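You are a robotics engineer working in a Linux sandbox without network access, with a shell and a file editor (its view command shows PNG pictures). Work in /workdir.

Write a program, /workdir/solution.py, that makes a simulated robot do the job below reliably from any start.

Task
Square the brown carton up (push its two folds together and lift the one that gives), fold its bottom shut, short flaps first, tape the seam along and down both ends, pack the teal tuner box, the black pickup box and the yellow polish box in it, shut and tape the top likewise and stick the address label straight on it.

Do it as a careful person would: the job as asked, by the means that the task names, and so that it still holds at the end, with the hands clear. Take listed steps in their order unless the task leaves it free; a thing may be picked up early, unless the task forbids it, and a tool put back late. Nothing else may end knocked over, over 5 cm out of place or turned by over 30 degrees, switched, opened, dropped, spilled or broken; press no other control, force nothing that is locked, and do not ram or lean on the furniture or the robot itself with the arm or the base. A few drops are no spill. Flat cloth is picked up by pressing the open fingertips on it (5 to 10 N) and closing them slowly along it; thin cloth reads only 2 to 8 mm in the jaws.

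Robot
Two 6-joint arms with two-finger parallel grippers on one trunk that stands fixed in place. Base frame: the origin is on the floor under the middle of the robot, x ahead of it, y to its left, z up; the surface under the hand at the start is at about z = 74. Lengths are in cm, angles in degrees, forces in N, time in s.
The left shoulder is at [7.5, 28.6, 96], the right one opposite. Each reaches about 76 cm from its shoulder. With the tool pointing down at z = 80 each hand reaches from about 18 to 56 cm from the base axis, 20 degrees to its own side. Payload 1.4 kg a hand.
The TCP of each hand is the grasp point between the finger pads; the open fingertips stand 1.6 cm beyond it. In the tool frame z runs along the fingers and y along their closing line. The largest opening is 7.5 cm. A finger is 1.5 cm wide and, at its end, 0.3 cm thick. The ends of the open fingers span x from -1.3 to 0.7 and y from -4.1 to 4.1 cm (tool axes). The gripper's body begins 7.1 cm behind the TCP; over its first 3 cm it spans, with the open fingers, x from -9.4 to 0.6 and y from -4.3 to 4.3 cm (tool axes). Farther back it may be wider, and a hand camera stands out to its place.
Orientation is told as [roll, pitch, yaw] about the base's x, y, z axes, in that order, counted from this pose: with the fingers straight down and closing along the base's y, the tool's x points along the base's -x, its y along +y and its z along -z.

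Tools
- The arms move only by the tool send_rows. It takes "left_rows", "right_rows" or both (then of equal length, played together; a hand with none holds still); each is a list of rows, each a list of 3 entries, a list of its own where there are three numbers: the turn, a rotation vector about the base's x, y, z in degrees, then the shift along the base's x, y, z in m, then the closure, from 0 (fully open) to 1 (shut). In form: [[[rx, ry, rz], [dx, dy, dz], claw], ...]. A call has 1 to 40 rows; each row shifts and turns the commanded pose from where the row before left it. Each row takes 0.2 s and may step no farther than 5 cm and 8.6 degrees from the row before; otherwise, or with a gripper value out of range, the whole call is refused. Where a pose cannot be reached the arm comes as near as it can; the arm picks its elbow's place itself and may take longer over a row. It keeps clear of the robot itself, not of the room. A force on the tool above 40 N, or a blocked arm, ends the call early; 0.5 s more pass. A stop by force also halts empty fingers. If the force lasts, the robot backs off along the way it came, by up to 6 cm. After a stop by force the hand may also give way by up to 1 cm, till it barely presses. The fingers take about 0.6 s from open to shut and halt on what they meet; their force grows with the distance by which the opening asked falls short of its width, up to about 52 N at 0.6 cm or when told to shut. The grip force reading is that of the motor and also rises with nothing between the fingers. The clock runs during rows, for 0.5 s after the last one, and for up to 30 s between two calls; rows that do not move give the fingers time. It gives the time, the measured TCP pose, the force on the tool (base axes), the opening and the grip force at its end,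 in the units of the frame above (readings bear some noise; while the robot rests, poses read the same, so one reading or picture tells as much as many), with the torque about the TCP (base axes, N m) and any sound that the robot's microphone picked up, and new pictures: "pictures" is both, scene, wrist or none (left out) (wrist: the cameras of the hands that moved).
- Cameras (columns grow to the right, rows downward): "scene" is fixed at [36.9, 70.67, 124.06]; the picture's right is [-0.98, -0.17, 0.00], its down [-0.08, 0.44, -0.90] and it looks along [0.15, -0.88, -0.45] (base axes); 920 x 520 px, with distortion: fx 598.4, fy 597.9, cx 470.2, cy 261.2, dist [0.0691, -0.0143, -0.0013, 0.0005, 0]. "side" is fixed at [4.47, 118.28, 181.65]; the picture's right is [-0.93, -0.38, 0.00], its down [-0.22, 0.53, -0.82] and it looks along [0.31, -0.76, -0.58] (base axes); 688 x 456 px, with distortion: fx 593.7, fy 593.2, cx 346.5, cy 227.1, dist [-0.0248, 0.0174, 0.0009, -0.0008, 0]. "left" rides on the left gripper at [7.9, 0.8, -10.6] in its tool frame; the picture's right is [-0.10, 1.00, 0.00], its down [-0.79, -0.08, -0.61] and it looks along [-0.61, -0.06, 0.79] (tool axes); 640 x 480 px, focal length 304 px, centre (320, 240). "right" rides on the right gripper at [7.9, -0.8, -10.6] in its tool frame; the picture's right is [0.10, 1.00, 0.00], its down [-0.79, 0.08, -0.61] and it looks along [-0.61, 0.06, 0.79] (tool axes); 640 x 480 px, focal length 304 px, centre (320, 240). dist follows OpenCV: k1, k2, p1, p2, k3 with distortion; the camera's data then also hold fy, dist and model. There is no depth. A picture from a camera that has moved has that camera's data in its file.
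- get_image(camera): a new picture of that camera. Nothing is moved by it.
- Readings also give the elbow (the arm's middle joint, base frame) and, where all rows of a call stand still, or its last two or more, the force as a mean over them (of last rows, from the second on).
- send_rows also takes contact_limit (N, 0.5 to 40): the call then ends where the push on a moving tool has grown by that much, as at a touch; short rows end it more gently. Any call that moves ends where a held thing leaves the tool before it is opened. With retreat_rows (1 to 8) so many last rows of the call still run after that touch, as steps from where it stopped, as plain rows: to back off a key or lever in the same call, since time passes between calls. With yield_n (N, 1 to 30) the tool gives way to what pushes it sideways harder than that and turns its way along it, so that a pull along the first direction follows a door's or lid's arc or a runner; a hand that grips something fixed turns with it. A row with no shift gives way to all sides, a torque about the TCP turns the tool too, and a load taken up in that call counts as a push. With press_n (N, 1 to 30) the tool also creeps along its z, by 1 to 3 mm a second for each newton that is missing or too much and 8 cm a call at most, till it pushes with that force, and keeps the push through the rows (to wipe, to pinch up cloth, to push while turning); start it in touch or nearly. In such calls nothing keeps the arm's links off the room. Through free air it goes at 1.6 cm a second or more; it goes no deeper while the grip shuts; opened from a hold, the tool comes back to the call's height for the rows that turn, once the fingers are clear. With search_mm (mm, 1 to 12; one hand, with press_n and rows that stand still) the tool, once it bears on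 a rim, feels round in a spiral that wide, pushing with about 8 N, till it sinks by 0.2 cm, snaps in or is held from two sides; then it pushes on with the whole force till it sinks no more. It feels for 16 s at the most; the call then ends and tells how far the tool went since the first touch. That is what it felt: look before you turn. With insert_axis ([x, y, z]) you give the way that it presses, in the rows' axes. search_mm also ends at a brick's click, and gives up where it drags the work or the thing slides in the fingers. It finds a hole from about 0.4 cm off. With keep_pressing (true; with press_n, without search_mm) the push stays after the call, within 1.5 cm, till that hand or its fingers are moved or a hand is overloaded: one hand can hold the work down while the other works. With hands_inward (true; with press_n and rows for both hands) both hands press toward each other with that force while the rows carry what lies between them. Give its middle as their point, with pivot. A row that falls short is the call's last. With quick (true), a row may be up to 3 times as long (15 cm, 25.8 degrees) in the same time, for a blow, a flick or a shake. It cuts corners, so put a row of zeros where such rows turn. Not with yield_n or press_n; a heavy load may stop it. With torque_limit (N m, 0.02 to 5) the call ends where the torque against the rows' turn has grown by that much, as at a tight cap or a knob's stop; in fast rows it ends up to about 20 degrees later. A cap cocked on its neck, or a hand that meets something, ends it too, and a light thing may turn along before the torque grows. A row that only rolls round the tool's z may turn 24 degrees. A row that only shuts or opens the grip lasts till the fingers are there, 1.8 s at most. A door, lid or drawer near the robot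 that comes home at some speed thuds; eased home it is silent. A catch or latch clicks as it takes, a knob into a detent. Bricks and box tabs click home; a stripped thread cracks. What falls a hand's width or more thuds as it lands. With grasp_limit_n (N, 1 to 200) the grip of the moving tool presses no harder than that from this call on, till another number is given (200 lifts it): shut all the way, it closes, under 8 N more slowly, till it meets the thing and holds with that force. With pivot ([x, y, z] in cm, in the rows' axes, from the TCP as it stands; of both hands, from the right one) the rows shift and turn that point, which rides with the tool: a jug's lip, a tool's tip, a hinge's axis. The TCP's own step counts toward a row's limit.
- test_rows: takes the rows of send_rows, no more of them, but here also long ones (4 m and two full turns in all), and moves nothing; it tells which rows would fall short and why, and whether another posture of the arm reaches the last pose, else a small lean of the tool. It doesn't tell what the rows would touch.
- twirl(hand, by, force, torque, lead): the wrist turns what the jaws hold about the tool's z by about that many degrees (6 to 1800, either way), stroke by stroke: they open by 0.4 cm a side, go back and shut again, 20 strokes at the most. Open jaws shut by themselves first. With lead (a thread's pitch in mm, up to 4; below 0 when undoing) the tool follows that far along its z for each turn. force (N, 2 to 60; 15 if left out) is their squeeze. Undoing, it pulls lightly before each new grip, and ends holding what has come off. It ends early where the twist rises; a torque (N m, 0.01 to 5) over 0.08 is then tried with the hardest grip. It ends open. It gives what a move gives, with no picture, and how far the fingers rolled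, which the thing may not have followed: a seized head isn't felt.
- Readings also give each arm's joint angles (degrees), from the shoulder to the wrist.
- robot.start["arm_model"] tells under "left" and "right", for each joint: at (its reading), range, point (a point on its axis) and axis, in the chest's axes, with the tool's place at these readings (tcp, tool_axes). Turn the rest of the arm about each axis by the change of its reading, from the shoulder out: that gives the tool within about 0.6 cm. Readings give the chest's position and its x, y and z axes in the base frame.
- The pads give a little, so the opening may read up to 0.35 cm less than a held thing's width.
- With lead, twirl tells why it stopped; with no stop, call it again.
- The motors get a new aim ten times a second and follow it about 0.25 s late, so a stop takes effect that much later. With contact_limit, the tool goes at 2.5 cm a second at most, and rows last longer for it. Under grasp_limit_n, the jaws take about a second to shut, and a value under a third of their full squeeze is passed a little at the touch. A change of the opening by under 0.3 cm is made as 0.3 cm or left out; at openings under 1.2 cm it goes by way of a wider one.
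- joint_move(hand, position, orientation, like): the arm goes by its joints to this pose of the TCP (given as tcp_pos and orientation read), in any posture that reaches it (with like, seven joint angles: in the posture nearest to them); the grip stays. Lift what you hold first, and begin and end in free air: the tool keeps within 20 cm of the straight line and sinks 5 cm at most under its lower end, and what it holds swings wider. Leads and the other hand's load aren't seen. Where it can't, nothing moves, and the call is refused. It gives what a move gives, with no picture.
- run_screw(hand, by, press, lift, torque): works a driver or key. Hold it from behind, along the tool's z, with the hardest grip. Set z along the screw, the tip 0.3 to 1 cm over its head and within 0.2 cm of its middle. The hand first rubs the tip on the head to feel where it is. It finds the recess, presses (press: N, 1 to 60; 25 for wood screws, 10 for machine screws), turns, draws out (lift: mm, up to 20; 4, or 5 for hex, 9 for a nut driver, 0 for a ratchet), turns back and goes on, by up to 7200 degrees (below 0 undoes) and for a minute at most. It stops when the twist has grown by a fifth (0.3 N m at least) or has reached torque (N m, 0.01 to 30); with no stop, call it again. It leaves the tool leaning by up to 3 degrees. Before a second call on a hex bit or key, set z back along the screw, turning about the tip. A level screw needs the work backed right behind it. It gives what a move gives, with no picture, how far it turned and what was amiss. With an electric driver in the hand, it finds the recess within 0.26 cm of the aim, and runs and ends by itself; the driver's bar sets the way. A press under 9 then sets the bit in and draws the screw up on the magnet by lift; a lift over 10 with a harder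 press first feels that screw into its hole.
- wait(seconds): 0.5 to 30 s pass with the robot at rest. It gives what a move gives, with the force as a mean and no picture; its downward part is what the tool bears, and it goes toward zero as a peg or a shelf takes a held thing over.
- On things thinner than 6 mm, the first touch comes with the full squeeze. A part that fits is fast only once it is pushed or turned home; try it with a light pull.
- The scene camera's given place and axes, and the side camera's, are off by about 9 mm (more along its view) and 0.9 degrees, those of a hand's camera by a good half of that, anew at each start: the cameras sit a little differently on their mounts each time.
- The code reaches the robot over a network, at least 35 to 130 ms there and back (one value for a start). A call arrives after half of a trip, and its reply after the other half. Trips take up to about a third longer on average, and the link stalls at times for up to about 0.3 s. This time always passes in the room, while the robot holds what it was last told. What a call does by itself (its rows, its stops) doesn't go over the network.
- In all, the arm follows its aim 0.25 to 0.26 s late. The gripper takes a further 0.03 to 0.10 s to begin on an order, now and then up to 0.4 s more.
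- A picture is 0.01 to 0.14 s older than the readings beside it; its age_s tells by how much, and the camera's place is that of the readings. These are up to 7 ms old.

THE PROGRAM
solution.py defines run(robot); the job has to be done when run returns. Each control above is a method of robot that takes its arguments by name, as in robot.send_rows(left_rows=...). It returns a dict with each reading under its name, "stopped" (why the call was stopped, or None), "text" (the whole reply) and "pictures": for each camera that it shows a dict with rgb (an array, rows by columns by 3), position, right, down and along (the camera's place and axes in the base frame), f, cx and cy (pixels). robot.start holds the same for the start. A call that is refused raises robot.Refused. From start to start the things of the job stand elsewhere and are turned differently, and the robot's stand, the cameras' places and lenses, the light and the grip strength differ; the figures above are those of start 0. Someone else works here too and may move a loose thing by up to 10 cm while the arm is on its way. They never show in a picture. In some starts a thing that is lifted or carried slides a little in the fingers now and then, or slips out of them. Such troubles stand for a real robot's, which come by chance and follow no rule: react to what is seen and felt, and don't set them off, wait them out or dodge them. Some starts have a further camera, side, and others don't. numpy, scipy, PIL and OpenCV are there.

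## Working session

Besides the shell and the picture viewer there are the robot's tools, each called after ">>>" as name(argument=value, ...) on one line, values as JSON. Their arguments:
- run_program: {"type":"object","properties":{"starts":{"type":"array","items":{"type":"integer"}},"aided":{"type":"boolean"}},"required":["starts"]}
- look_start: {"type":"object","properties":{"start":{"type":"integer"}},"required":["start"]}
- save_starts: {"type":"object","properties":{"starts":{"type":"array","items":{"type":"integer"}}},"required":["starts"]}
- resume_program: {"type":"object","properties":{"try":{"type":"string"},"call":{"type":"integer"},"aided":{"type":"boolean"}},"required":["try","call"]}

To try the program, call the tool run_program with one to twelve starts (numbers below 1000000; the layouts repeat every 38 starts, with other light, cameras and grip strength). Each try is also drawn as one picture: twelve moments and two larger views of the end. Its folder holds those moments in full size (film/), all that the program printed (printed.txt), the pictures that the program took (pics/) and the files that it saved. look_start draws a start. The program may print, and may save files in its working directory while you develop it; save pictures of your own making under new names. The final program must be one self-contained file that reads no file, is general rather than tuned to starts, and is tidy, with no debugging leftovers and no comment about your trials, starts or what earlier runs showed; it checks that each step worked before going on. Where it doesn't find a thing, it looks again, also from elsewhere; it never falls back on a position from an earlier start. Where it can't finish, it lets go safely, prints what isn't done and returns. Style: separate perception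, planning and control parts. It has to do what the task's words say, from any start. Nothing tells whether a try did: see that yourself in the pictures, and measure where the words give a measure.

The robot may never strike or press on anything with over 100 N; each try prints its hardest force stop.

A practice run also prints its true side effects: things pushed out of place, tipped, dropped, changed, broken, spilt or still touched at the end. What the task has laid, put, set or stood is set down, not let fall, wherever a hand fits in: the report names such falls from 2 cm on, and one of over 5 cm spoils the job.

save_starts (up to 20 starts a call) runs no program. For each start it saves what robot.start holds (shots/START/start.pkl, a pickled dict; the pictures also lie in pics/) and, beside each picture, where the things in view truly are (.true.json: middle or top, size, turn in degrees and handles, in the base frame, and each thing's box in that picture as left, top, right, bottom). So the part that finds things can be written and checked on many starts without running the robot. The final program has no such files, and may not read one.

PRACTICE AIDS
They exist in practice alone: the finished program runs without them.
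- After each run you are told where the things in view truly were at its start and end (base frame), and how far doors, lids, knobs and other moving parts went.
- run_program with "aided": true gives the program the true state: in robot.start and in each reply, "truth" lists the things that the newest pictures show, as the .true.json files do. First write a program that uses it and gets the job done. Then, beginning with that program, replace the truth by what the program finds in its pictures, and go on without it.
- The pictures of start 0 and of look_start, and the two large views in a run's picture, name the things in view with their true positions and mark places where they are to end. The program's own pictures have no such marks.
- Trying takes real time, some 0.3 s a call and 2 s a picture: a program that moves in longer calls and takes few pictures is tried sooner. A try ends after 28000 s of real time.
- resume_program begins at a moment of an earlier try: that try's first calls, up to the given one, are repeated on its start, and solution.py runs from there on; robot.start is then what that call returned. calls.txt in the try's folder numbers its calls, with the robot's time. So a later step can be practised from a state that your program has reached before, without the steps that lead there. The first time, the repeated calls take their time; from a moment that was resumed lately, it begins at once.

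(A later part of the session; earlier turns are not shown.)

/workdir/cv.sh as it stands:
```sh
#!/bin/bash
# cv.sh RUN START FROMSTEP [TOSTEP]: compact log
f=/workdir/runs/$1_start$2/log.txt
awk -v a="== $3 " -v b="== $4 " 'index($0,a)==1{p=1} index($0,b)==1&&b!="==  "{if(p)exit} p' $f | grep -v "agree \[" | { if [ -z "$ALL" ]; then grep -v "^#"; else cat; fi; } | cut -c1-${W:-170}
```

```bash
cd /workdir; cat src/f_plan.py src/d_things.py
```

```text
# ---------------------------------------------------------------- planning: room for the arms

JOINT_STIFFNESS = vec(330, 380, 400, 18, 11.5, 11.5)
JOINT_GIVE = np.degrees(1 / JOINT_STIFFNESS) + GEAR_GIVE
BODY = [Block(Pose((-1, 0, 86)), (37.6, 120, 8.4)), Block(Pose((0, 0, 100)), (12, 12, 120))]
WAY_LOW, WAY_HIGH = vec(-90, -50, 30, -85, 6, -114), vec(130, 114, 171, 85, 174, 114)


class Trouble(Exception):
    """A step could not be done."""


class Halted(Trouble):
    """An arm was stopped, or lost what it held."""


class Aim:
    """Where a tool is to be, with what force one of its points is to push there, and how wide its jaws stand."""

    def __init__(self, pose, push=(0, 0, 0), point=FINGERTIP, gap=None):
        self.pose, self.push, self.point, self.gap = pose, np.array(push, float), np.array(point, float), gap

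    @classmethod
    def at(cls, place, axes, point=FINGERTIP, push=(0, 0, 0), gap=None):
        return cls(Pose(place - axes @ point, axes), push, point, gap)

    @property
    def place(self):
        return self.pose(self.point)

    def changed(self, **parts):
        return Aim(**{**vars(self), **parts})

    def away(self, shift):
        """The same aim, shifted and pushing on nothing."""
        return self.changed(pose=self.pose.shifted(shift), push=(0, 0, 0))

    def closed_on_point(self, gap):
        """The same aim with the jaws narrower, the finger that has its point staying in place."""
        return Aim.at(self.place, self.pose.R, self.point - Y * np.sign(self.point[1]) * (self.gap - gap) / 2, self.push, gap)

    def toward(self, other, s):
        def between(a, b):
            return a + s * (b - a)

        gap = other.gap if self.gap is None or other.gap is None else between(self.gap, other.gap)
        return Aim.at(between(self.place, other.place), self.pose.toward(other.pose, s).R, between(self.point, other.point),
                      between(self.push, other.push), gap)

    def posture(self, hand, load=None):
        return Posture(hand, inverse(hand, self.pose), self.gap or 0.0, load)

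    def margin(self, hand):
        """Degrees by which the joints stay inside their ranges, also with what they have to be commanded on for the push."""
        margin = joint_margin(hand, self.pose)
        if margin < 0 or not self.push.any():
            return margin
        q = inverse(hand, self.pose)
        q = q + joint_torques(hand, q, self.push, self.place) * JOINT_GIVE
        return min(margin, (q - JOINT_LOW).min() + 3, (JOINT_HIGH - q).min() + 3)


class Room:
    """The obstacles round the arms, and free ways between them."""

    def __init__(self):
        self.blocks = {"table": [Block(Pose((60, 0, TABLE_Z - 20)), (200, 200, 40))]}
        self.random = np.random.default_rng(0)

    def put(self, name, pose):
        self.blocks[name] = [block.on(pose) for block in THINGS[name].blocks]

    def having(self, name, blocks):
        """Another room, in which one thing takes up other blocks."""
        room = Room()
        room.blocks = {**self.blocks, name: blocks}
        return room

    def bound(self, table, leaflet, gun):
        """Notes the wall at the table's right end, the instruction board, and the other work that lies beyond the tape gun."""
        near, right, _ = table.corners()[0]
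        beyond = Pose((near + 33, gun.p[1] + 59, TABLE_Z))
        self.blocks["surroundings"] = [Block(Pose((50, right - 21, 100)), (200, 40, 200)), Block(beyond, (66, 100, 8)),
                                       Block(leaflet @ LEAFLET.pose @ Pose(X * 3), LEAFLET.size + X * 6),
                                       Block(beyond @ LEAFLET.pose @ Pose(X * 3), (6, 100, 30))]

    def obstacles(self, ignore=()):
        return [block for name, blocks in self.blocks.items() if name not in ignore for block in blocks]

    def space(self, points, ignore=()):
        """Least distance of some points from what stands on and about the table."""
        return float(min(block.distances(points).min() for block in self.obstacles(("table", *ignore)) + BODY))

    def clearance(self, posture, other=None, ignore=(), touched=()):
        """Least distance of an arm from the obstacles, itself and the other arm. Fingertips may meet touched blocks."""
        points, radii = posture.outline[:, :3], posture.outline[:, 3]
        gaps = [(block.distances(points) - radii).min() for block in self.obstacles(ignore)]
        body = min((block.distances(points) - radii).min() for block in BODY)
        gaps.append(min(body + 1.0, 8 * body + 1.0))
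        for block in touched:
            distances = block.distances(points) - radii
            distances[:len(FINGER_TAPER)] = np.where(FINGER_TAPER > 10, 10, distances[:len(FINGER_TAPER)] * FINGER_TAPER)
            gaps.append(distances.min())
        gaps.append(ball_gap(posture.front, posture.upper_arm) - 1.5)
        if other is not None:
            gaps.append(ball_gap(posture.bulk, other.bulk))
        return float(min(gaps))

    def ease(self, hand, aim, other=None, load=None, ignore=(), touched=()):
        """How well an arm takes an aim: its clearance in cm, or less where a joint nears its end."""
        reach = aim.margin(hand) / 5
        if reach < 0.6:
            return reach - 5
        room = self.clearance(aim.posture(hand, load), other, ignore, touched)
        return min(reach, room, 3.0) + 0.05 * min(reach, 7.0) + 0.05 * min(room, 6.0)

    def rank(self, hand, options, others=None, load=None, ignore=(), touched=None, least=0.8, enough=4.0):
        """Of options (penalty, aims in a list or in named stages) the one that the arm takes with most ease: that ease and its aims."""
        best, chosen = -math.inf, (-math.inf, None)
        for penalty, stages in options:
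            worst, aims = enough, sum(stages.values(), []) if isinstance(stages, dict) else stages
            for k in sorted(range(len(aims)), key=lambda k: -abs(2 * k - len(aims))):
                if worst - penalty <= best or worst < least:
                    break
                other = others[k] if isinstance(others, list) else others
                worst = min(worst, self.ease(hand, aims[k], other, load, ignore, touched[k] if touched else ()))
            if worst - penalty > best and worst >= least:
                best, chosen = worst - penalty, (worst, stages)
        return chosen

    def choose(self, hand, options, *others, **conditions):
        aims = self.rank(hand, options, *others, **conditions)[1]
        if aims is None:
            raise Trouble(f"the {hand} hand has no room to work")
        return aims

    def route(self, hand, start, goal, gap, other=None, load=None, ignore=()):
        """Joint angles of the corners of a free way from start to goal; it keeps a margin, less so near its ends."""
        def room_at(q):
            return self.clearance(Posture(hand, q, gap, load), other, ignore)

        def free(a, b, margin):
            count = int(np.abs(b - a).max() / 3) + 1
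            for k in sorted(range(1, count + 1), key=lambda k: -(k & -k)):
                q = a + (b - a) * k / count
                if room_at(q) < min([margin] + [have + margin / 30 * np.abs(q - end).max() for end, have in ends]):
                    return False
            return True

        ends = [(q, room_at(q) - 0.2) for q in (start, goal)]
        for margin in (2.5, 1.4, 0.6):
            way = self.explore(hand, start, goal, functools.partial(free, margin=margin))
            if way:
                return way
        raise Trouble(f"no free way for the {hand} arm")

    def explore(self, hand, start, goal, free):
        """Grows a tree of free steps from each end till they meet."""
        if free(start, goal):
            return [goal]
        trees = [[(start, None)], [(goal, None)]]
        for attempt in range(1000):
            tree, facing = trees[attempt % 2], trees[1 - attempt % 2]
            if attempt % 4 < 2:
                node = tree[self.random.integers(len(tree))]
                target = inverse(hand, forward(hand, node[0]).shifted(self.random.normal((0, 0, 5), 4)))
            else:
                target = start + (goal - start) * self.random.random() + self.random.normal(size=6) * (15 + attempt / 20)
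                node = min(tree, key=lambda item: np.linalg.norm(item[0] - target))
                target = node[0] + (target - node[0]) * self.random.choice((0.3, 1.0))
            if (np.clip(target, WAY_LOW, WAY_HIGH) != target).any() or not free(node[0], target):
                continue
            tree.append((target, node))
            nearest = min(facing, key=lambda item: np.linalg.norm(item[0] - target))
            if free(target, nearest[0]):
                way = self.branch(tree[-1])[::-1] + self.branch(nearest)
                return self.shortened(way[::-1] if attempt % 2 else way, free)[1:]
        return None

    @staticmethod
    def branch(node):
        return [node[0]] + (Room.branch(node[1]) if node[1] else [])

    @staticmethod
    def shortened(way, free):
        for _ in range(5):
            k = 1
            while k < len(way) - 1:
                nearer = (2 * way[k] + way[k - 1] + way[k + 1]) / 4
                if free(way[k - 1], way[k + 1]):
                    del way[k]
                    continue
                if free(way[k - 1], nearer) and free(nearer, way[k + 1]):
                    way[k] = nearer
                k += 1
        return way


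# ---------------------------------------------------------------- the things' shapes

CARTON, GUN, LABEL = "brown carton", "tape gun", "address label"
CARD = 0.34
FLAP = 8.1
WALL_HALF = vec(11.17, 8.17)
HINGE_HEIGHT = (4.7, 5.1)
SHUT_HEIGHT = HINGE_HEIGHT[1] + CARD / 2
OPEN_HEIGHT = HINGE_HEIGHT[1] + FLAP
UPRIGHT, SHORT_BENT, FAR_BENT, HALF_SHUT, SHUT = FLAP_STATES = (0, 0), (48, 0), (85, (0, 40)), (85, (48, 39)), (90, 90)
ONE_SHUT, SHORT_SHUT = ((37, 92), 0), (90, 0)
LEFT_FOLD, CREASE, RIGHT_FOLD = -11.0, 11.0, 27.0
FLAT_CARTON = Block(Pose(((LEFT_FOLD + RIGHT_FOLD) / 2, 0, 0.6)), (RIGHT_FOLD - LEFT_FOLD, 2 * OPEN_HEIGHT, 1.2))


class Carton:
    """The opened carton. Its frame lies in the middle of the walls, x along the seam and z toward the upper end.
    With shear, the long wall on the side of y is ahead of the other."""

    def __init__(self, pose, shear=0.0, below=OPEN_HEIGHT):
        self.pose, self.shear, self.below = pose, shear, below

    @property
    def ground(self):
        return self.pose @ Pose(-Z * self.below)

    @property
    def stands(self):
        return self.pose.R[2, 2] > 0.7

    def faced(self):
        """The same standing carton, its frame turned so that x leads away from the robot and to the left."""
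        return Carton(self.pose @ Pose(R=turn(Z, 180 * (abs(wrap(self.pose.yaw - 75)) > 90))), self.shear, self.below)

    def wall(self, axis, side):
        """Frame in the middle of a wall, y upward and z out of it. Axis 0 has the short walls."""
        skew = turn(Z, -self.shear)
        middle, out = (X * side * WALL_HALF[0], skew @ X * side) if axis == 0 else (skew @ Y * side * WALL_HALF[1], Y * side)
        return self.pose @ Pose(middle, np.column_stack([np.cross(Z, out), Z, out]))

    def flap(self, axis, side, angle):
        """Frame on an upper flap's hinge, y along the flap and z out of its outer face."""
        return self.wall(axis, side) @ Pose(Y * HINGE_HEIGHT[axis], turn(X, -angle))

    def flap_block(self, axis, side, angle):
        return Block(self.flap(axis, side, angle) @ Pose((0, FLAP / 2, 0)), (2 * WALL_HALF[1 - axis] - 2 * CARD, FLAP, CARD))

    def wall_block(self, axis, side):
        """A wall, with its lower flap while that is open."""
        low = min(self.below, HINGE_HEIGHT[axis] + FLAP)
        return Block(self.wall(axis, side) @ Pose(Y * (HINGE_HEIGHT[axis] - low) / 2), (2 * WALL_HALF[1 - axis], HINGE_HEIGHT[axis] + low, CARD))

    def blocks(self, short=0.0, long=0.0):
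        """Walls and upper flaps, these folded in by the given angles (one for both, or one for each side)."""
        return [block for axis, angles in enumerate((short, long)) for side, angle in zip((1, -1), np.broadcast_to(angles, 2))
                for block in (self.wall_block(axis, side), self.flap_block(axis, side, angle))]

    def hull(self, above=OPEN_HEIGHT):
        size = 2 * WALL_HALF + CARD + (2 * WALL_HALF[1] * abs(math.sin(math.radians(self.shear))), 0)
        return Block(self.pose @ Pose((0, 0, (above - self.below) / 2)), (*size, above + self.below))


def flap_height(angle):
    """How high over the carton's middle a long flap reaches."""
    return SHUT_HEIGHT + FLAP * max(0, math.cos(math.radians(angle)))


def standing(frame, below, shear=0.0):
    """The carton as it stands on a level frame."""
    return Carton(frame @ Pose(Z * below), shear, below)


def lying(frame, shear=0.0):
    """The carton as it lies on its front wall, its middle over a level frame. Its bottom is the upper end."""
    return Carton(frame @ Pose(Z * (WALL_HALF[1] * math.cos(math.radians(shear)) + CARD / 2), turn(X, 90)), shear)


def standing_forms(below, flaps):
    """The forms in which to look for the standing carton; with both ends open it may be sheared."""
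    loose = below == OPEN_HEIGHT and np.hstack(flaps).min() < 20
    return [(functools.partial(standing, below=below), shear, flaps) for shear in ((3, 16) if loose else (0,))]


LYING_FORMS = [(lying, shear, UPRIGHT) for shear in (4, 18, 32)]
TURNING_FORMS = standing_forms(SHUT_HEIGHT, UPRIGHT) + standing_forms(OPEN_HEIGHT, SHUT)

ROLL = vec(3.7, 0.9, 0.0)
ROLLER = vec(14.15, -5.05, 0.0)
ROLLER_RADIUS = 1.2
GUN_WIDTH = 5.8
GUN_WEIGHT = 3.0
GUN_MIDDLE = vec(0.5, -1.0, 0.0)
HANDLE_Y = -1.7
GUN_BALLS = np.array([(*(ROLL + turn(Z, a) @ X * 3.3 + Z * z), 2.1) for a in range(0, 360, 45) for z in (-1, 1)]
                     + [(x, HANDLE_Y, 0, 1.7) for x in (-14, -11.5, -9, -6.5, -4)]
                     + [(x, y, z, 1.3) for x, y in ((14.15, -5.05), (12.7, -2.8), (10.5, -4)) for z in (-1.6, 1.6)])
GUN_BLOCKS = [Drum(Pose(ROLL - Z * 0.2), (10.8, 10.8, 5.4)), Block(Pose((11.8, -3.6, -0.2)), (7.2, 5.4, 5.4)),
              Block(Pose((2, -2.5, -2.4)), (12, 5, 1)), Block(Pose((-8.7, HANDLE_Y, 0)), (13, 2.1, 3.0))]

BOXES = {"teal tuner box": vec(11.0, 5.5, 4.0), "black pickup box": vec(11.5, 5.0, 3.5), "yellow polish box": vec(8.5, 4.0, 3.5)}
LABEL_SIZE = vec(11.4, 7.6, 0.02)
LABEL_HEIGHT = 7.5
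FEEDER = Block(Pose((2.8, 0, -3.8)), (10.8, 11.6, 7.4))
UNDER_LABEL = Block(Pose(-Z * LABEL_HEIGHT / 2), LABEL_SIZE + Z * LABEL_HEIGHT)
LEAFLET = Block(Pose(R=turn(Y, 30)) @ Pose((0.2, 0, 15.4)), (0.4, 42, 30))
```

```bash
cd /workdir; cat src/f2_gun.py src/h3_taping.py
```

```text
# ---------------------------------------------------------------- planning: the tape gun

def handle_grasp(along, pitch, camera):
    """The tool's pose in the gun's frame, with the hand's camera toward the nose (1) or the handle's end (-1)."""
    return Pose((along, HANDLE_Y, -0.5), tool_axes(turn(Y, -pitch) @ -Z, X * camera))


TAPE_FORCE = 8.0
GUN_TILT = 7.0
TAPING_GRASP = handle_grasp(-6.0, 0, 1)
PARKS = [Pose((x, y, TABLE_Z + GUN_WIDTH / 2), turn(Z, heading)) @ Pose(-ROLL)
         for x, y, heading in itertools.product(range(32, 41, 2), range(22, 33, 2), (25, 32, 39, 46, 53))]


def gun_load(grasp):
    return placed(GUN_BALLS, grasp.inv())


def swing_poses(start, goal, count=6):
    """Poses of the lying gun on the way from one pose to another, turning about its roll."""
    hub = Pose(ROLL)
    return [(start @ hub).toward(goal @ hub, k / (count - 1)) @ hub.inv() for k in range(count)]


def swing_options(poses):
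    for along, pitch in itertools.product((-7.5, -9.0, -10.5), (20, 10, 0, -10, -20, -30)):
        aims = [Aim(pose @ handle_grasp(along, pitch, -1), gap=0.0) for pose in poses]
        first, last = aims[0].changed(gap=6.0), aims[-1].changed(gap=6.0)
        yield abs(pitch) / 40 + abs(along + 9) / 10, [first.away(Z * 6), first] + aims + [last, last.away(Z * 6)]


def plan_swing(room, start, goals, other):
    """The left hand's aims that drag the lying gun to the first of some poses that it can be brought to."""
    for goal in goals:
        poses = swing_poses(start, goal)
        if min(room.space(pose(GUN_BALLS[:, :3]), [GUN]) for pose in poses[1:]) < 2.0:
            continue
        touched = [[block.on(pose) for block in GUN_BLOCKS[:2]] for pose in poses[:1] * 2 + poses + poses[-1:] * 2]
        aims = room.rank("left", swing_options(poses), other, ignore=(GUN, "table"), touched=touched, least=0.1, enough=2.0)[1]
        if aims:
            return aims, goal
    raise Trouble("there is no room to turn the tape gun")


def taking_aims(gun, grasp=TAPING_GRASP):
    around = Aim(gun @ grasp, gap=6.0)
    return [around.away(Z * 6), around]


def taking_ease(room, gun):
    return min(room.ease("left", aim, ignore=(GUN, "table")) for aim in taking_aims(gun))


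def park_worth(room, table, gun):
    """How well the gun lies on the table, clear of other things, and to hand for taping."""
    place = min(room.space(gun(GUN_BALLS[:, :3]), [GUN]) - 2.1, -table.distances(gun(GUN_MIDDLE) - Z * 10) - 1.5)
    return place if place < 0 else min(place, taking_ease(room, gun))


def plan_parks(room, table):
    """The poses in which the gun may lie for the left hand to take it up for taping, the best first."""
    return sorted(PARKS, key=lambda gun: np.linalg.norm(gun(ROLL)[:2] - (36, 28)) / 30 - park_worth(room, table, gun))[:12]


def gun_on(carton, along, height, handle, tilt):
    """The gun with its roller at a place over the seam, its handle raised by an angle from the way it goes and tilted to the left."""
    nose = turn(Y, -handle) @ -X
    axes = carton.pose.R @ turn(X, -tilt) @ np.column_stack([nose, np.cross(Y, nose), Y])
    return Pose(carton.pose(along, 0, height) - axes @ ROLLER, axes)


def roller_aim(carton, grasp, along, height, handle, ahead=0.0, up=0.0):
    """The left hand's aim that puts the roller at a place over the seam and presses it ahead and up.
    Beside the right wall the gun leans away from the other arm."""
    gun = gun_on(carton, along, height, handle, np.interp(along, (-10, -1), (GUN_TILT, 0)))
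    return Aim(gun @ grasp, carton.pose.R @ vec(ahead, 0, up), grasp.inv()(ROLLER), 0.0)


def taping_strokes(carton, grasp=TAPING_GRASP):
    """The aims of the strokes that lay the tape up the right wall, along the seam and down the left wall, and cut it."""
    end, top, press = WALL_HALF[0] + CARD / 2 + ROLLER_RADIUS, SHUT_HEIGHT + ROLLER_RADIUS, TAPE_FORCE
    strokes = {"near": [(-end - 3, 0.6, 88), (-end - 0.6, 0.6, 88)],
               "start": [(-end, 0.6, 88, press)],
               "up": [(-end, 0.2, 88, press), (-end, 4.4, 88, press)],
               "over": [(-end - 0.4, 4.4, 88), (-end - 0.4, top + 1.5, 88), (-9.7, top + 1.2, 88)],
               "land": [(-9.7, top, 88), (-9.7, top, 88, 0, -press)],
               "on": [(-6.8, top, 86, 0, -press - 1)],
               "along": [(-1, top, 68, 0, -press - 1), (5, top, 52, 0, -press), (9.9, top, 42, 0, -press)],
               "beyond": [(9.9, top + 0.7, 42), (end + 0.9, top + 0.7, 38), (end + 0.8, 4.2, 36)],
               "meet": [(end, 4.2, 36), (end, 4.2, 36, -press)],
               "down": [(end, 0.3, 36, -press)],
               "cut": [(end, -0.7, 38, -4), (end, -0.7, 58, -4), (end + 3, -0.2, 52)],
               "cut again": [(end + 0.5, 0.3, 46), (end, 0.3, 46, -5), (end, 0.3, 62, -5), (end + 3, 0.3, 52)]}
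    return {name: [roller_aim(carton, grasp, *station) for station in stations] for name, stations in strokes.items()}


def plan_hold(room, carton, far):
    """The right hand's aims that hold the flaps down and those that make way, clear of the left hand's strokes with the gun."""
    strokes = taping_strokes(carton)
    if min(aim.margin("left") for aims in strokes.values() for aim in aims) < 3:
        raise Trouble("the carton stands where it cannot be taped")
    early, late = (Sweep([aim.posture("left", gun_load(TAPING_GRASP)) for name in names for aim in strokes[name]])
                   for names in (("near", "up", "over", "on"), ("along", "beyond", "down", "cut")))
    waiting, conditions = strokes["on"][-1].posture("left", gun_load(TAPING_GRASP)), dict(ignore=[CARTON], least=0.5, enough=3.0)
    stations = hold_stations(far)
    touched = [carton.blocks(90, np.add(angles, 8)) for _, angles, _ in stations[:1] + stations + stations[-1:]]
    hold = room.choose("right", hold_options(carton, stations), [None] * len(stations) + [early, waiting], touched=touched, **conditions)
    return hold[:-1], hold[-1:] + room.choose("right", aside_options(carton, hold[-1]), [waiting, waiting, late], **conditions)


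WORK_PLACES = ((41, 2, 38), (43.5, -1, 38), (41, -1, 38), (43.5, 2, 41), (41, 5, 39), (43.5, -4, 36), (38.5, 2, 43), (38.5, 5, 43))


def plan_work_place(room, table):
    """The level frame at which the carton is folded and taped: well on the table, with room to take the gun and for its strokes."""
    def worth(frame):
        cartons = [standing(frame, below) for below in (OPEN_HEIGHT, SHUT_HEIGHT)]
        aims = [aim for carton in cartons for stroke in taping_strokes(carton).values() for aim in stroke]
        then = room.having(CARTON, [cartons[0].hull(SHUT_HEIGHT)])
        return min(min(room.clearance(aim.posture("left", gun_load(TAPING_GRASP)), ignore=(GUN, CARTON, "table")) for aim in aims),
                   room.space(outline(cartons[0].hull()), [CARTON]) - 1, -table.distances(frame.p - Z * 19) - 8.5,
                   max(park_worth(then, table, gun) for gun in PARKS) + 0.5, 2.0)

    return max((Pose((x, y, TABLE_Z), turn(Z, heading)) for x, y, heading in WORK_PLACES), key=worth)


# ---------------------------------------------------------------- control: the tape gun

HANDLE_GAP = (1.4, 2.6)
BRACING = 0.65


class Taping(Skill):
    """Works the tape gun with the left hand."""

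    held = TAPING_GRASP

    def grasp(self, over, around):
        """Shuts the jaws on the handle, unless the gun no longer lies where it did. Returns whether they hold it."""
        arms = self.arms
        arms.travel("left", over)
        if not self.eyes.stays(GUN, "left"):
            return False
        arms.move({"left": around}, 1.5)
        arms.settle("left")
        arms.grip("left", 0.0, grasp_limit_n=FULL_GRIP)
        if not self.holds():
            self.let_go(around, over)
        return self.holds()

    def holds(self):
        return HANDLE_GAP[0] < self.arms.gap("left") < HANDLE_GAP[1]

    def let_go(self, around, over):
        self.arms.move({"left": around}, rest=2)
        self.arms.move({"left": over}, 1.5)

    def swing(self, goals):
        """Drags the lying gun to one of some poses. Returns whether it did."""
        aims, goal = plan_swing(self.room, self.eyes.places[GUN], goals, self.arms.posture("right"))
        if not self.grasp(*aims[:2]):
            return False
        self.arms.move({"left": aims[3:-2]}, 1.5)
        self.let_go(*aims[-2:])
        self.eyes.note(GUN, goal)
        self.eyes.refresh(GUN, "left")
        return True

    def pick_up(self):
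        """Turns the gun on the table till it can be taken as taping needs it, and lifts it."""
        arms, eyes = self.arms, self.eyes
        for _ in range(9):
            parks = plan_parks(self.room, eyes.table)
            try:
                if taking_ease(self.room, eyes.places[GUN]) < min(0.8, taking_ease(self.room, parks[0]) - 0.7):
                    self.swing(parks)
                elif self.grasp(*taking_aims(eyes.places[GUN])):
                    self.carry(TAPING_GRASP)
                    arms.move({"left": arms.aim["left"].away(Z * 7)}, 1.2)
                    if self.holds():
                        return self.room.blocks.pop(GUN)
                    self.find_again()
            except Halted:
                self.find_again()
        raise Trouble("the hand does not get hold of the tape gun")

    def carry(self, grasp):
        self.held, self.arms.load["left"], self.arms.weight["left"] = grasp, gun_load(grasp), (GUN_WEIGHT, grasp.inv()(GUN_MIDDLE))

    def find_again(self):
        self.arms.come_off("left")
        self.eyes.refresh(GUN, "left")

    def lay_down(self):
        arms, parks = self.arms, plan_parks(self.room, self.eyes.table)
        over, around = taking_aims(parks[0], self.held)
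        arms.travel("left", over.changed(gap=0.0))
        arms.settle("left")
        arms.move({"left": around.changed(gap=0.0, push=-Z * 3)}, 0.8)
        arms.unload("left")
        self.let_go(around, over)
        self.eyes.note(GUN, parks[0])
        self.eyes.refresh(GUN, "left")

    def stroke(self, aims, strict=True):
        """Takes the roller through some aims, the right hand bracing the carton. Returns whether tape was heard to unroll."""
        arms, earlier = self.arms, len(self.arms.sounds)
        braces = [arms.aim["right"].changed(push=-Z * HOLD_FORCE - aim.push * vec(BRACING, BRACING, 0)) for aim in aims]
        arms.move({"left": aims, "right": braces}, 0.7)
        if strict and np.linalg.norm(arms.miss("left")) > 2.8:
            raise Trouble("the roller has left its track")
        return "rip" in arms.sounds[earlier:]

    def tape(self, aside):
        """Tapes the seam while the right hand holds the flaps down; aside are its aims for making way.
        Returns for each end whether the tape was heard to stick all the way there."""
        arms, carton = self.arms, self.eyes.carton
        arms.travel("left", taping_strokes(carton)["near"][0])
        self.carry(self.eyes.grasp_on(GUN, "left", TAPING_GRASP))
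        strokes = taping_strokes(carton, self.held)
        if min(aim.margin("left") for aims in strokes.values() for aim in aims) < 0:
            raise Trouble("the tape gun has slid too far in the hand")
        arms.move({"left": strokes["near"]}, 1.0)
        arms.settle("left")
        first = [self.stroke(strokes[name]) for name in ("start", "up", "over")][:2]
        arms.settle("left", within=0.25)
        for name in ("land", "on"):
            self.stroke(strokes[name])
        arms.move({"right": aside}, 1.0)
        for name in ("along", "beyond"):
            self.stroke(strokes[name])
        arms.settle("left", within=0.25)
        last = [self.stroke(strokes[name]) for name in ("meet", "down")]
        self.cut(strokes)
        arms.move({"right": aside[-2]}, 1.5)
        return all(first), all(last)

    def cut(self, strokes):
        """Tips the blade on to the tape till it is heard to part."""
        for name in ("cut", "cut again", "cut again"):
            self.stroke(strokes[name], strict=False)
            if [sound for sound in self.arms.sounds if sound in ("rip", "snap")][-1:] != ["rip"]:
                return
```

```bash
cd /workdir; ./cv.sh 090 66 fold2 | head -70; cat src/h2_folding.py
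```

```text
== fold2 from call 261 cpu 52
   SEEN [40.3  6.  79.3] 39.0 shear 0 [39 93  0  0] agree 0.32 views 1 cpu 0.49
   TRUE [40.3  6.  79.2] 39.0 up 0 wall 89.9 B [90, 90, 90, 90] T [37, 96, -1, 0]
   SEEN [40.3  6.  79.3] 39.0 shear 0 [93 93 30  0] agree 0.23 views 1 cpu 0.45
   TRUE [40.3  6.  79.2] 39.0 up 0 wall 89.9 B [90, 90, 90, 90] T [93, 92, -1, 0]
   after span [-0.1 -0.1 -0.1] [ 0.1 -0.1 -0. ]
   TRUE [40.3  6.  79.2] 39.0 up 0 wall 89.9 B [90, 90, 90, 90] T [93, 92, -1, 0]
   after far_flap [-0.1  0.   0. ] [ 0.   0.  -0.1]
   TRUE [40.2  6.  79.2] 39.0 up 0 wall 89.9 B [90, 90, 90, 90] T [87, 87, 45, 0]
   SEEN [40.3  6.  79.3] 39.6 shear 0 [84 93  0 54] agree 0.3 views 1 cpu 0.35
   TRUE [40.2  6.  79.2] 39.0 up 0 wall 89.9 B [90, 90, 90, 90] T [87, 87, 45, 0]
   after near_flap [-0.1  0.1  0. ] [ 0.1  0.  -0. ]
   TRUE [40.1  6.2 79.2] 38.0 up 0 wall 89.8 B [90, 90, 90, 90] T [87, 87, 42, 50]
   SEEN [40.1  6.2 79.3] 38.5 shear 0 [87 87 48 45] agree 0.24 views 2 cpu 0.95
   TRUE [40.1  6.2 79.2] 38.0 up 0 wall 89.8 B [90, 90, 90, 90] T [87, 87, 42, 50]
== tape2 from call 299 cpu 67
   SEEN [40.2  6.2 79.3] 38.1 shear 0 [90 90 90 90] agree 0.3 views 1 cpu 0.4
   TRUE [40.1  6.3 79.2] 38.0 up 0 wall 89.8 B [90, 90, 90, 90] T [90, 90, 90, 90]
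   after hold_down [-0.  -0.   0.1] [-0.3 -0.6 -0.3]
   TRUE [40.1  6.3 79.2] 38.0 up 0 wall 89.8 B [90, 90, 90, 90] T [90, 90, 90, 90]
   note tape gun [33.7 24.9] 38 err [-0.  -0.2] -0.3
   note tape gun [33.7 25. ] 38 err [-0.1 -0.2] 0.1
!  MISHAP the left arm was stopped ['tape:2772', 'tape:2529', 'travel:1935', 'play:1893']
   TRUE [40.1  6.3 79.2] 38.0 up 0 wall 89.8 B [90, 90, 90, 90] T [90, 90, 90, 90]
   note tape gun [33.7 23. ] 39 err [ 0.8 -1.6] 2.0
   note tape gun [32.7 24.4] 37 err [-0.2 -0.2] 0.3
   SEEN [40.   6.1 79.3] 38.1 shear 0 [84 87 48 51] agree 0.2 views 2 cpu 0.6
   TRUE [40.1  6.3 79.2] 38.0 up 0 wall 89.8 B [90, 90, 90, 90] T [87, 87, 52, 52]
   SEEN [40.1  6.2 79.3] 38.1 shear 0 [90 90 90 90] agree 0.26 views 1 cpu 0.38
   TRUE [40.1  6.3 79.2] 38.0 up 0 wall 89.7 B [90, 90, 90, 90] T [90, 90, 90, 90]
   after hold_down [ 0.1 -0.2  2. ] [-0.5 -0.6 -0.2]
   TRUE [40.1  6.3 79.2] 38.0 up 0 wall 89.7 B [90, 90, 90, 90] T [90, 90, 90, 90]
   note tape gun [32.9 24.3] 37 err [ 0.  -0.2] -0.3
   note tape gun [32.7 24.4] 37 err [-0.2 -0.2] 0.3
   in hand: roller off [0. 0. 0.] turn 0.0
   stroke miss [ 0.9  0.1 -0.1] R [-0.9  0.  -0.2] felt [ 7.4 -3.1 -1.8]
   stroke miss [ 0.9  0.5 -0.7] R [-0.9  0.  -0.2] felt [ 4.2 26.8 19.8]
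   stroke miss [-0.3 -0.1 -0.4] R [-0.8 -0.  -0.2] felt [-1.8 29.1 19.7]
   stroke miss [-0.2 -0.5  1.2] R [-0.8 -0.  -0.2] felt [  2.4 -28.  -26.9]
   stroke miss [-0.6 -0.3  1.2] R [-0.8 -0.1 -0.2] felt [  2.3 -37.7 -35.9]
   stroke miss [0.1 0.  0.6] R [-0.  -0.7 -0.2] felt [ 1.4  3.3 -4.5]
   stroke miss [-0.3 -0.6  2.2] R [-0.  -0.7 -0.2] felt [ 0.9  3.4 -1. ]
   stroke miss [ 0.1 -0.4  0.5] R [-0.1 -0.6 -0.2] felt [-7.2  1.4  0.4]
   stroke miss [ 0.1 -0.3  0.5] R [-0.1 -0.6 -0.2] felt [-7.8  0.6 -0.7]
   stroke miss [ 0.8 -0.5  0.2] R [-0.1 -0.6 -0.2] felt [-1.5 -2.2 -4.5]
   note tape gun [33.7 23. ] 39 err [ 1.  -1.9] 0.0
   note tape gun [32.7 24.7] 39 err [-0.  -0.1] -0.3
   SEEN [40.2  6.5 79.3] 38.5 shear 0 [90 90 90 90] agree 0.18 views 2 cpu 0.71
   TRUE [40.2  6.3 79.2] 38.0 up 0 wall 89.6 B [90, 90, 90, 90] T [90, 90, 90, 90]
   TAPE [0.09, 0.09, 0.19, 0.92, 0.91, 0.92, 0.93, 0.94, 0.01, 0.0, 0.0, 0.0, 0.36, 0.27, 0.19] views 4
!  MISHAP the tape does not lie along the whole seam and down both ends ['tape:2776']
   TRUE [40.2  6.3 79.2] 38.0 up 0 wall 89.6 B [90, 90, 90, 90] T [90, 90, 90, 90]
   SEEN [40.1  6.2 79.3] 38.3 shear 0 [93 90 87 75] agree 0.15 views 2 cpu 0.93
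   TRUE [40.2  6.3 79.2] 38.0 up 0 wall 89.6 B [90, 90, 90, 90] T [90, 90, 90, 90]
   SEEN [40.1  6.2 79.3] 38.8 shear 0 [90 93 72 75] agree 0.23 views 1 cpu 0.41
   TRUE [40.2  6.3 79.2] 39.0 up 0 wall 89.6 B [90, 90, 90, 90] T [90, 90, 90, 90]
!  MISHAP the flaps do not go down ['tape:2770', 'g:2887', 'hold_down:2434']
   TRUE [40.2  6.3 79.2] 39.0 up 0 wall 89.6 B [90, 90, 90, 90] T [90, 90, 90, 90]
!! TROUBLE the flaps do not go down ['do:2719', 'tape:2770', 'g:2887', 'hold_down:2434']
   TRUE [40.2  6.3 79.2] 39.0 up 0 wall 89.6 B [90, 90, 90, 90] T [90, 90, 90, 90]


# ---------------------------------------------------------------- control: folding the flaps

FULL_GRIP = 200.0


class Folding(Skill):
    """Folds the four flaps of the carton's upper end in and holds them down."""

    def fold(self):
        """Goes on from the state in which the flaps were last seen, till the long ones lie half shut over the short ones."""
        near, far = self.eyes.flaps[1]
        if far < BENT:
            self.span()
        if min(near, far) < BENT:
            self.near_flap(self.far_flap(far if far >= BENT else 0))
        self.eyes.standing(HALF_SHUT, FAR_BENT, SHORT_BENT)
        if self.eyes.flaps[1].min() < BENT:
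            raise Trouble("the long flaps do not stay bent")

    def short_flaps(self):
        """Folds them in, one with each hand. Returns the aims of both."""
        arms = self.arms
        left, right = plan_short_flaps(self.room, self.eyes.carton)
        arms.travel("left", left[0])
        arms.travel("right", right[0])
        arms.move({"left": left[1], "right": right[1]})
        arms.settle(*SIDE)
        arms.move({"left": left[2:], "right": right[2:]}, 1.0)
        return left, right

    def span(self):
        """Folds the short flaps in, and leaves the open left hand holding them with a fingertip on each."""
        arms = self.arms
        left, right = self.short_flaps()
        arms.move({"left": [left[5].away(0), left[4].away(0), left[3].away(Z), left[3].away(Z * 5)]}, 1.2)
        carton = self.eyes.standing(ONE_SHUT, hands=["left"])
        arms.travel("left", span_aim(carton, 28, 0).away(Z * 4))
        arms.move({"left": span_aim(carton, 28, 0)}, 1.2)
        arms.settle("left")
        arms.move({"left": [span_aim(carton, *station) for station in ((45, 0.2), (60, 0.5), (76, 0.9), (93, 1.0))]}, 1.0)
        seam = carton.pose.R[:, 0]
        arms.move({"left": arms.aim["left"].changed(push=-Z * 6, point=vec(0.7, 0, 1.6)),
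                   "right": [right[7].away(shift) for shift in (0, Z * 2 - seam * 2, Z * 9 - seam * 6)]}, 1.5)
        self.eyes.standing(SHORT_SHUT, hands=["right"])
        if self.eyes.flaps[0].min() < 80:
            raise Trouble("the short flaps are not held down")

    def far_flap(self, start):
        """Bends the far long flap on from an angle, over the short ones; the right hand keeps hold of it. Returns that hand's aims."""
        arms = self.arms
        far = plan_far_flap(self.room, self.eyes.carton, start, arms.posture("left"))
        arms.travel("right", far[0])
        arms.move({"right": far[1]}, 1.2)
        arms.settle("right")
        arms.grip("right", 0.0, grasp_limit_n=FULL_GRIP)
        if arms.gap("right") < CARD / 3:
            raise Trouble("the hand does not get hold of the far flap")
        arms.move({"right": far[3:5]}, 1.0)
        if np.linalg.norm(arms.miss("right")) > 2.0:
            raise Trouble("the far flap is caught")
        arms.move({"right": far[5]}, 1.0)
        if not start:
            arms.withdraw("left", 12)
        return far

    def near_flap(self, far):
        """Bends the near long flap down while the right hand braces the carton by the far one, and then the far one too."""
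        arms, carton = self.arms, self.eyes.standing(FAR_BENT, hands=["left"])
        near = plan_near_flap(self.room, carton, far[5:])
        arms.travel("left", near[0])
        arms.move({"left": near[1]}, 1.2)
        arms.settle("left")
        against = [far[5].changed(push=far[5].push - aim.push * vec(0.9, 0.9, 0)) for aim in near[2:]]
        arms.move({"left": near[2:], "right": against}, 0.8)
        pin = near[-1].closed_on_point(1.0).changed(push=-Z * 11)
        arms.move({"left": pin}, 0.8)
        arms.move({"right": far[6:]}, 0.8, rest=15)
        arms.move({"right": [aim.away(0) for aim in (far[8], far[7], far[4].changed(gap=3.5))]}, 1.0)
        arms.withdraw("right", 5)
        arms.move({"left": [near[-1]] + [aim.away(0) for aim in near[7:4:-1]] + [near[5].away(Z * 4 + carton.pose.R[:, 1] * 2)]}, 1.2)

    def hold_down(self, taped):
        """Leaves the right hand pressing on the seam, which may bear some tape. Returns its aims for moving beside it."""
        arms = self.arms
        hold, aside = plan_hold(self.room, self.eyes.carton, 90 if taped else self.eyes.flaps[1, 1])
        arms.travel("left", REST["left"])
        arms.travel("right", hold[0])
        arms.settle("right")
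        arms.move({"right": hold[1:]}, 0.8)
        before = self.eyes.carton.pose
        shift, spin = before.gap(self.eyes.standing(SHUT, hands=["left"]).pose)
        if np.linalg.norm(arms.miss("right")) > 1.6 or shift > 1.5 or spin > 6 or not taped and self.eyes.flaps[1].min() < 65:
            raise Trouble("the flaps do not go down")
        return aside
```

```bash
cd /workdir; cat src/f2_flaps.py; cat exp/e41.py exp/all.py | head -120
```

```text
# ---------------------------------------------------------------- planning: folding the flaps

CREASE_TORQUE = (31.0, 46.0)
NEARLY_SQUARE = 5
SPAN_OFFSET = 2.4
HOLD_FORCE = 15.0
HOLD_REACH = 6.7
PINCHED_UP_TO = 45
AJAR = 2.0


def crease_force(axis, angle, reach):
    return CREASE_TORQUE[axis] / reach * np.interp(angle, (0, 11, 60), (0, 1, 0.8))


def squared(carton, angle):
    """The carton, as its short flaps force it square when they are folded in by an angle."""
    return Carton(carton.pose, carton.shear * np.interp(angle, (10, 40), (1, 0)), carton.below)


def fold_options(carton, axis, side, stations, offsets):
    """Ways to fold a flap with the pad of the outer finger; stations are (angle, reach from the hinge, gap)."""
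    upright = squared(carton, 25).flap(axis, side, 0)
    across, out = upright.R[:, 0], upright.R[:, 2]
    tilts = [(tilt, fade) for tilt in range(-48, 49, 12) for fade in (0, 0.004)[:1 + (abs(tilt) > 20)]]
    for offset, camera, (tilt, fade), lean, growth in itertools.product(offsets, (1, -1), tilts, (0, 12, 24, 36), (0, 0.15, 0.3)):
        aims = []
        for angle, reach, gap in stations:
            flap = squared(carton, angle).flap(axis, side, angle)
            axes = turn(across, lean + growth * angle) @ turn(out, tilt * (1 - fade * angle)) @ tool_axes(-Z, camera * across)
            outer = np.sign(axes[:, 1] @ out)
            corner = vec(-0.3 - np.sign(round(axes[2, 0], 3)), outer * (gap / 2 + 0.25 * (lean + (1 + growth) * angle > 90)), 1.6)
            push = -flap.R[:, 2] * crease_force(axis, angle, reach)
            place = flap(0, reach, CARD / 2) + carton.pose.R[:, 1 - axis] * offset
            aims.append(Aim.at(place, axes, corner, push, gap))
        beside = aims[0].away(out * (aims[0].gap / 2 - 0.5))
        yield lean / 60 + growth / 2 + abs(tilt) / 150 + abs(offset - offsets[0]) / 10, [beside.away(Z * 3.5), beside] + aims


def span_aim(carton, angle, load=1.0):
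    """The open left hand with one fingertip on the left short flap; at 90 degrees the other meets the right one."""
    flap = squared(carton, 90).flap(0, 1, angle)
    side = carton.pose.R[:, 1]
    axes = turn(carton.pose.R[:, 0], -28) @ tool_axes(-Z, side)
    corner = vec(0.7, FULL_GAP / 2, 1.6)
    reach = WALL_HALF[0] - FULL_GAP / 2
    return Aim.at(flap(SPAN_OFFSET, reach, CARD / 2), axes, corner, -flap.R[:, 2] * load * crease_force(0, angle, reach), FULL_GAP)


def far_flap_angles(start):
    return [max(angle, min(start, PINCHED_UP_TO)) for angle in (0, 18, 35, PINCHED_UP_TO, PINCHED_UP_TO + 3, 60, 73, 86)]


def pinch_options(carton, start):
    """Ways for the right hand to take the far long flap by its corner, turn it, and push it on with the jaws ajar."""
    seam = carton.pose.R[:, 0]
    for tilt in range(50, 76, 5):
        aims = []
        for angle in far_flap_angles(start):
            flap, held = carton.flap(1, -1, angle), carton.flap(1, -1, min(angle, PINCHED_UP_TO))
            axes = turn(held.R[:, 2], tilt) @ tool_axes(-held.R[:, 1], -seam)
            if angle <= PINCHED_UP_TO:
                aims.append(Aim.at(flap(0, 6.6, 0) - seam * 9.4, axes, vec(-0.3, 0, 0.3), -Z * max(0, angle - 20) / 3.5, 0.0))
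            else:
                pad = vec(0.7, np.sign(axes[:, 1] @ held.R[:, 2]) * AJAR / 2, 1.6)
                push = -unit(flap.R[:, 2] + Z / 2) * (crease_force(1, angle, 6.2) + (angle - 40) / 15)
                aims.append(Aim.at(flap(0, 6.2, CARD / 2) - seam * 8.2, axes, pad, push, AJAR))
        around = aims[0].changed(gap=3.0)
        yield abs(tilt - 60) / 20, [around.away(-around.pose.R[:, 2] * 4.5), around] + aims


def pressing_aim(carton, axes, along, across, height, force):
    """A shut hand's aim that presses its lowest corner on the shut flaps, or stands over them."""
    corner = vec(-0.3 - np.sign(axes[2, 0]), -0.25 * np.sign(axes[2, 1]), 1.6)
    return Aim.at(carton.pose(along, across, SHUT_HEIGHT + height), axes, corner, -Z * force, 0.0)


def holding_aim(carton, along, lean, stagger, angles, force):
    """The open right hand with a fingertip on each long flap, the far one farther along the seam by stagger."""
    near, far = (carton.flap(1, side, angle)(0, HOLD_REACH, CARD / 2) + carton.pose.R[:, 0] * (along - side * stagger / 2)
                 for side, angle in zip((1, -1), angles))
    closing = unit(near - far)
    axes = turn(closing, -lean) @ tool_axes(-Z, np.cross(Z, closing))
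    return Aim.at((near + far) / 2, axes, vec(0.7, 0, 1.6), -Z * force, min(FULL_GAP, np.linalg.norm(near - far)) if force else FULL_GAP)


def hold_stations(far):
    """How far the hand has turned, the angles of the near and the far flap, and the force, while both are pressed down."""
    return (0, (48, np.clip(far, 28, 48)), 0.0), (0, (62, 54), 4.0), (0.4, (77, 73), 9.0), (1, (90, 90), HOLD_FORCE)


def hold_options(carton, stations):
    """Ways to press both long flaps down together; the hand turns as they sink, to keep its arm beside the seam."""
    for along, lean, stagger in itertools.product((5, 3, 7, 1), (42, 34, 48), (3.0, 3.8)):
        aims = [holding_aim(carton, along, lean, stagger * share, angles, force) for share, angles, force in stations]
        yield abs(along - 5) / 8 + abs(stagger - 3) / 2 + abs(lean - 42) / 30, [aims[0].away(Z * 4)] + aims + [aims[-1].away(Z * 1.5)]


def aside_options(carton, lifted):
    """Ways for that hand to make way for the roller and press on the far flap, beside the seam."""
    for along, way, lean, twist in itertools.product((2, -1, -4), (240, 255), (20, 30, 40), (-30, 0, 30, 60, 90)):
        axes = carton.pose.R @ turn(Z, way) @ turn(Y, lean) @ turn(Z, twist) @ TOOL_DOWN
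        over, down = (pressing_aim(carton, axes, along, -5.2, *station) for station in ((1.5, 0), (0, HOLD_FORCE)))
        yield (lean + abs(twist - 30) / 6) / 60 + abs(along - 2) / 6, [lifted.toward(over, 0.5), over, down]


def plan_short_flaps(room, carton):
    """The aims with which the left and the right hand fold the short flaps in."""
    stations = {"left": [(angle, 6.4, 4.0) for angle in (0, 20, 40, 60, 75, 75, 75)],
                "right": [(0, 6.6, 3.8), (20, 6.6, 3.8), (40, 6.6, 3.8), (60, 6.4, 3.8), (78, 6.1, 3.8), (90, 5.3, 1.5), (102, 4.6, 1.5)]}
    touched = {hand: [squared(carton, angle).blocks(max(20, angle)) for angle, _, _ in some[:1] * 2 + some] for hand, some in stations.items()}
    offsets = [2.5, 1.5, 3.5] if carton.shear <= NEARLY_SQUARE else [1.5, 0.5, 2.5]
    left = room.choose("left", fold_options(carton, 0, 1, stations["left"], offsets[:2]), ignore=[CARTON], touched=touched["left"])
    others = [aim.posture("left") for aim in left[:-1] + [span_aim(carton, 92)]]
    right = room.choose("right", fold_options(carton, 0, -1, stations["right"], offsets), others, ignore=[CARTON], touched=touched["right"])
    return left, right


def plan_far_flap(room, carton, start, left):
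    """The right hand's aims at the far long flap: near it, about it, and at each of its angles. The last come with the near flap down."""
    angles = [start] * 2 + far_flap_angles(start)
    touched = [carton.blocks(92, (-4, angle))[:-1] if angle <= PINCHED_UP_TO else [] for angle in angles]
    others = [left if angle <= PINCHED_UP_TO else None for angle in angles]
    return room.choose("right", pinch_options(carton, start), others, ignore=[CARTON], touched=touched, enough=2.5)


def plan_near_flap(room, carton, far):
    """The left hand's aims that push the near long flap down while the right hand holds the far one, and keep it down after."""
    stations = [(angle, reach, 4.5) for angle, reach in ((0, 6.9), (12, 7.0), (24, 7.0), (38, 7.0), (56, 6.8), (74, 6.5), (91, 6.2))]
    touched = [carton.blocks(92, (max(20, angle), PINCHED_UP_TO)) for angle, _, _ in stations[:1] * 2 + stations]
    right = [aim.posture("right") for aim in far]
    options = fold_options(carton, 1, 1, stations, [-1, 1, 3])
    return room.choose("left", options, right[:1] * 8 + [Sweep(right)], ignore=[CARTON], touched=touched, enough=2.0)
ALL = "look_round square_up stand_up fold tape turn_over pack fold2 tape2 label tidy_up"
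DETAIL = False
def hooks(spy, job):
    watch(Squaring, "spread", lambda s, r: (log("   spread", r), spy.state()))
    watch_fn("plan_clamp", lambda r, t, *a: log("   clamp", *[np.round(10 * unit(a[3].push) @ a[3].pose.R) for a in r[0].values()], "->", r[1].pose.p[:2], round(r[1].pose.yaw), "cpu", t))
    watch_fn("plan_shift", lambda r, t, room, c, places: log("   shift", r[0], c.pose.p[:2], round(c.pose.yaw), "->", r[2].pose.p[:2], round(r[2].pose.yaw), "tool z", r[1]["about"][0].pose.R[:, 2], "cpu", t))
    watch_fn("plan_standing_up", lambda r, t, room, c, goal: log("   rear", r[0], c.pose.p[:2], round(c.pose.yaw + 180), "->", r[2].pose.p[:2], round(r[2].pose.yaw), "tool z", r[1]["about"][0].pose.R[:, 2], "cpu", t))
    watch_fn("plan_swing", lambda r, t, *a: log("   swing", r[1](ROLL)[:2], round(r[1].yaw), "cpu", t))
    watch_fn("plan_work_place", lambda r, t, *a: log("   bench", r.p[:2], round(r.yaw), "cpu", t))
    for name in ("span", "far_flap", "near_flap", "hold_down"):
        watch(Folding, name, lambda s, r, *a, name=name: (log("   after", name, *[s.arms.miss(h) for h in SIDE]), spy.state()))
    watch(Taping, "stroke", lambda s, r, aims, **k: (log("   stroke miss", s.eyes.carton.pose.R.T @ s.arms.miss("left"), "R", s.eyes.carton.pose.R.T @ s.arms.miss("right"), "felt", s.eyes.carton.pose.R.T @ s.arms.felt("left")), spy.state() if DETAIL else 0))
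    watch(Packing, "put_in", lambda s, r, name, aims: name in spy.truth and log("   in carton", name, s.eyes.carton.pose.inv()(spy.truth[name]["centre"] + spy.offset), spy.truth[name].get("tilt")))
    def label(s, r, *a):
        spy.get_image(camera="scene"); t = spy.truth.get("address label"); K = s.eyes.carton.pose
        if t: log("   label", K.inv()(t["centre"] + spy.offset), wrap(t["yaw"] + 90 - K.yaw, 180), t.get("tilt"))
    for name in ("peel", "lay", "press"): watch(Labelling, name, label)
def run(robot):
    spy, job = rig(robot); hooks(spy, job); play(spy, job, ALL)
```

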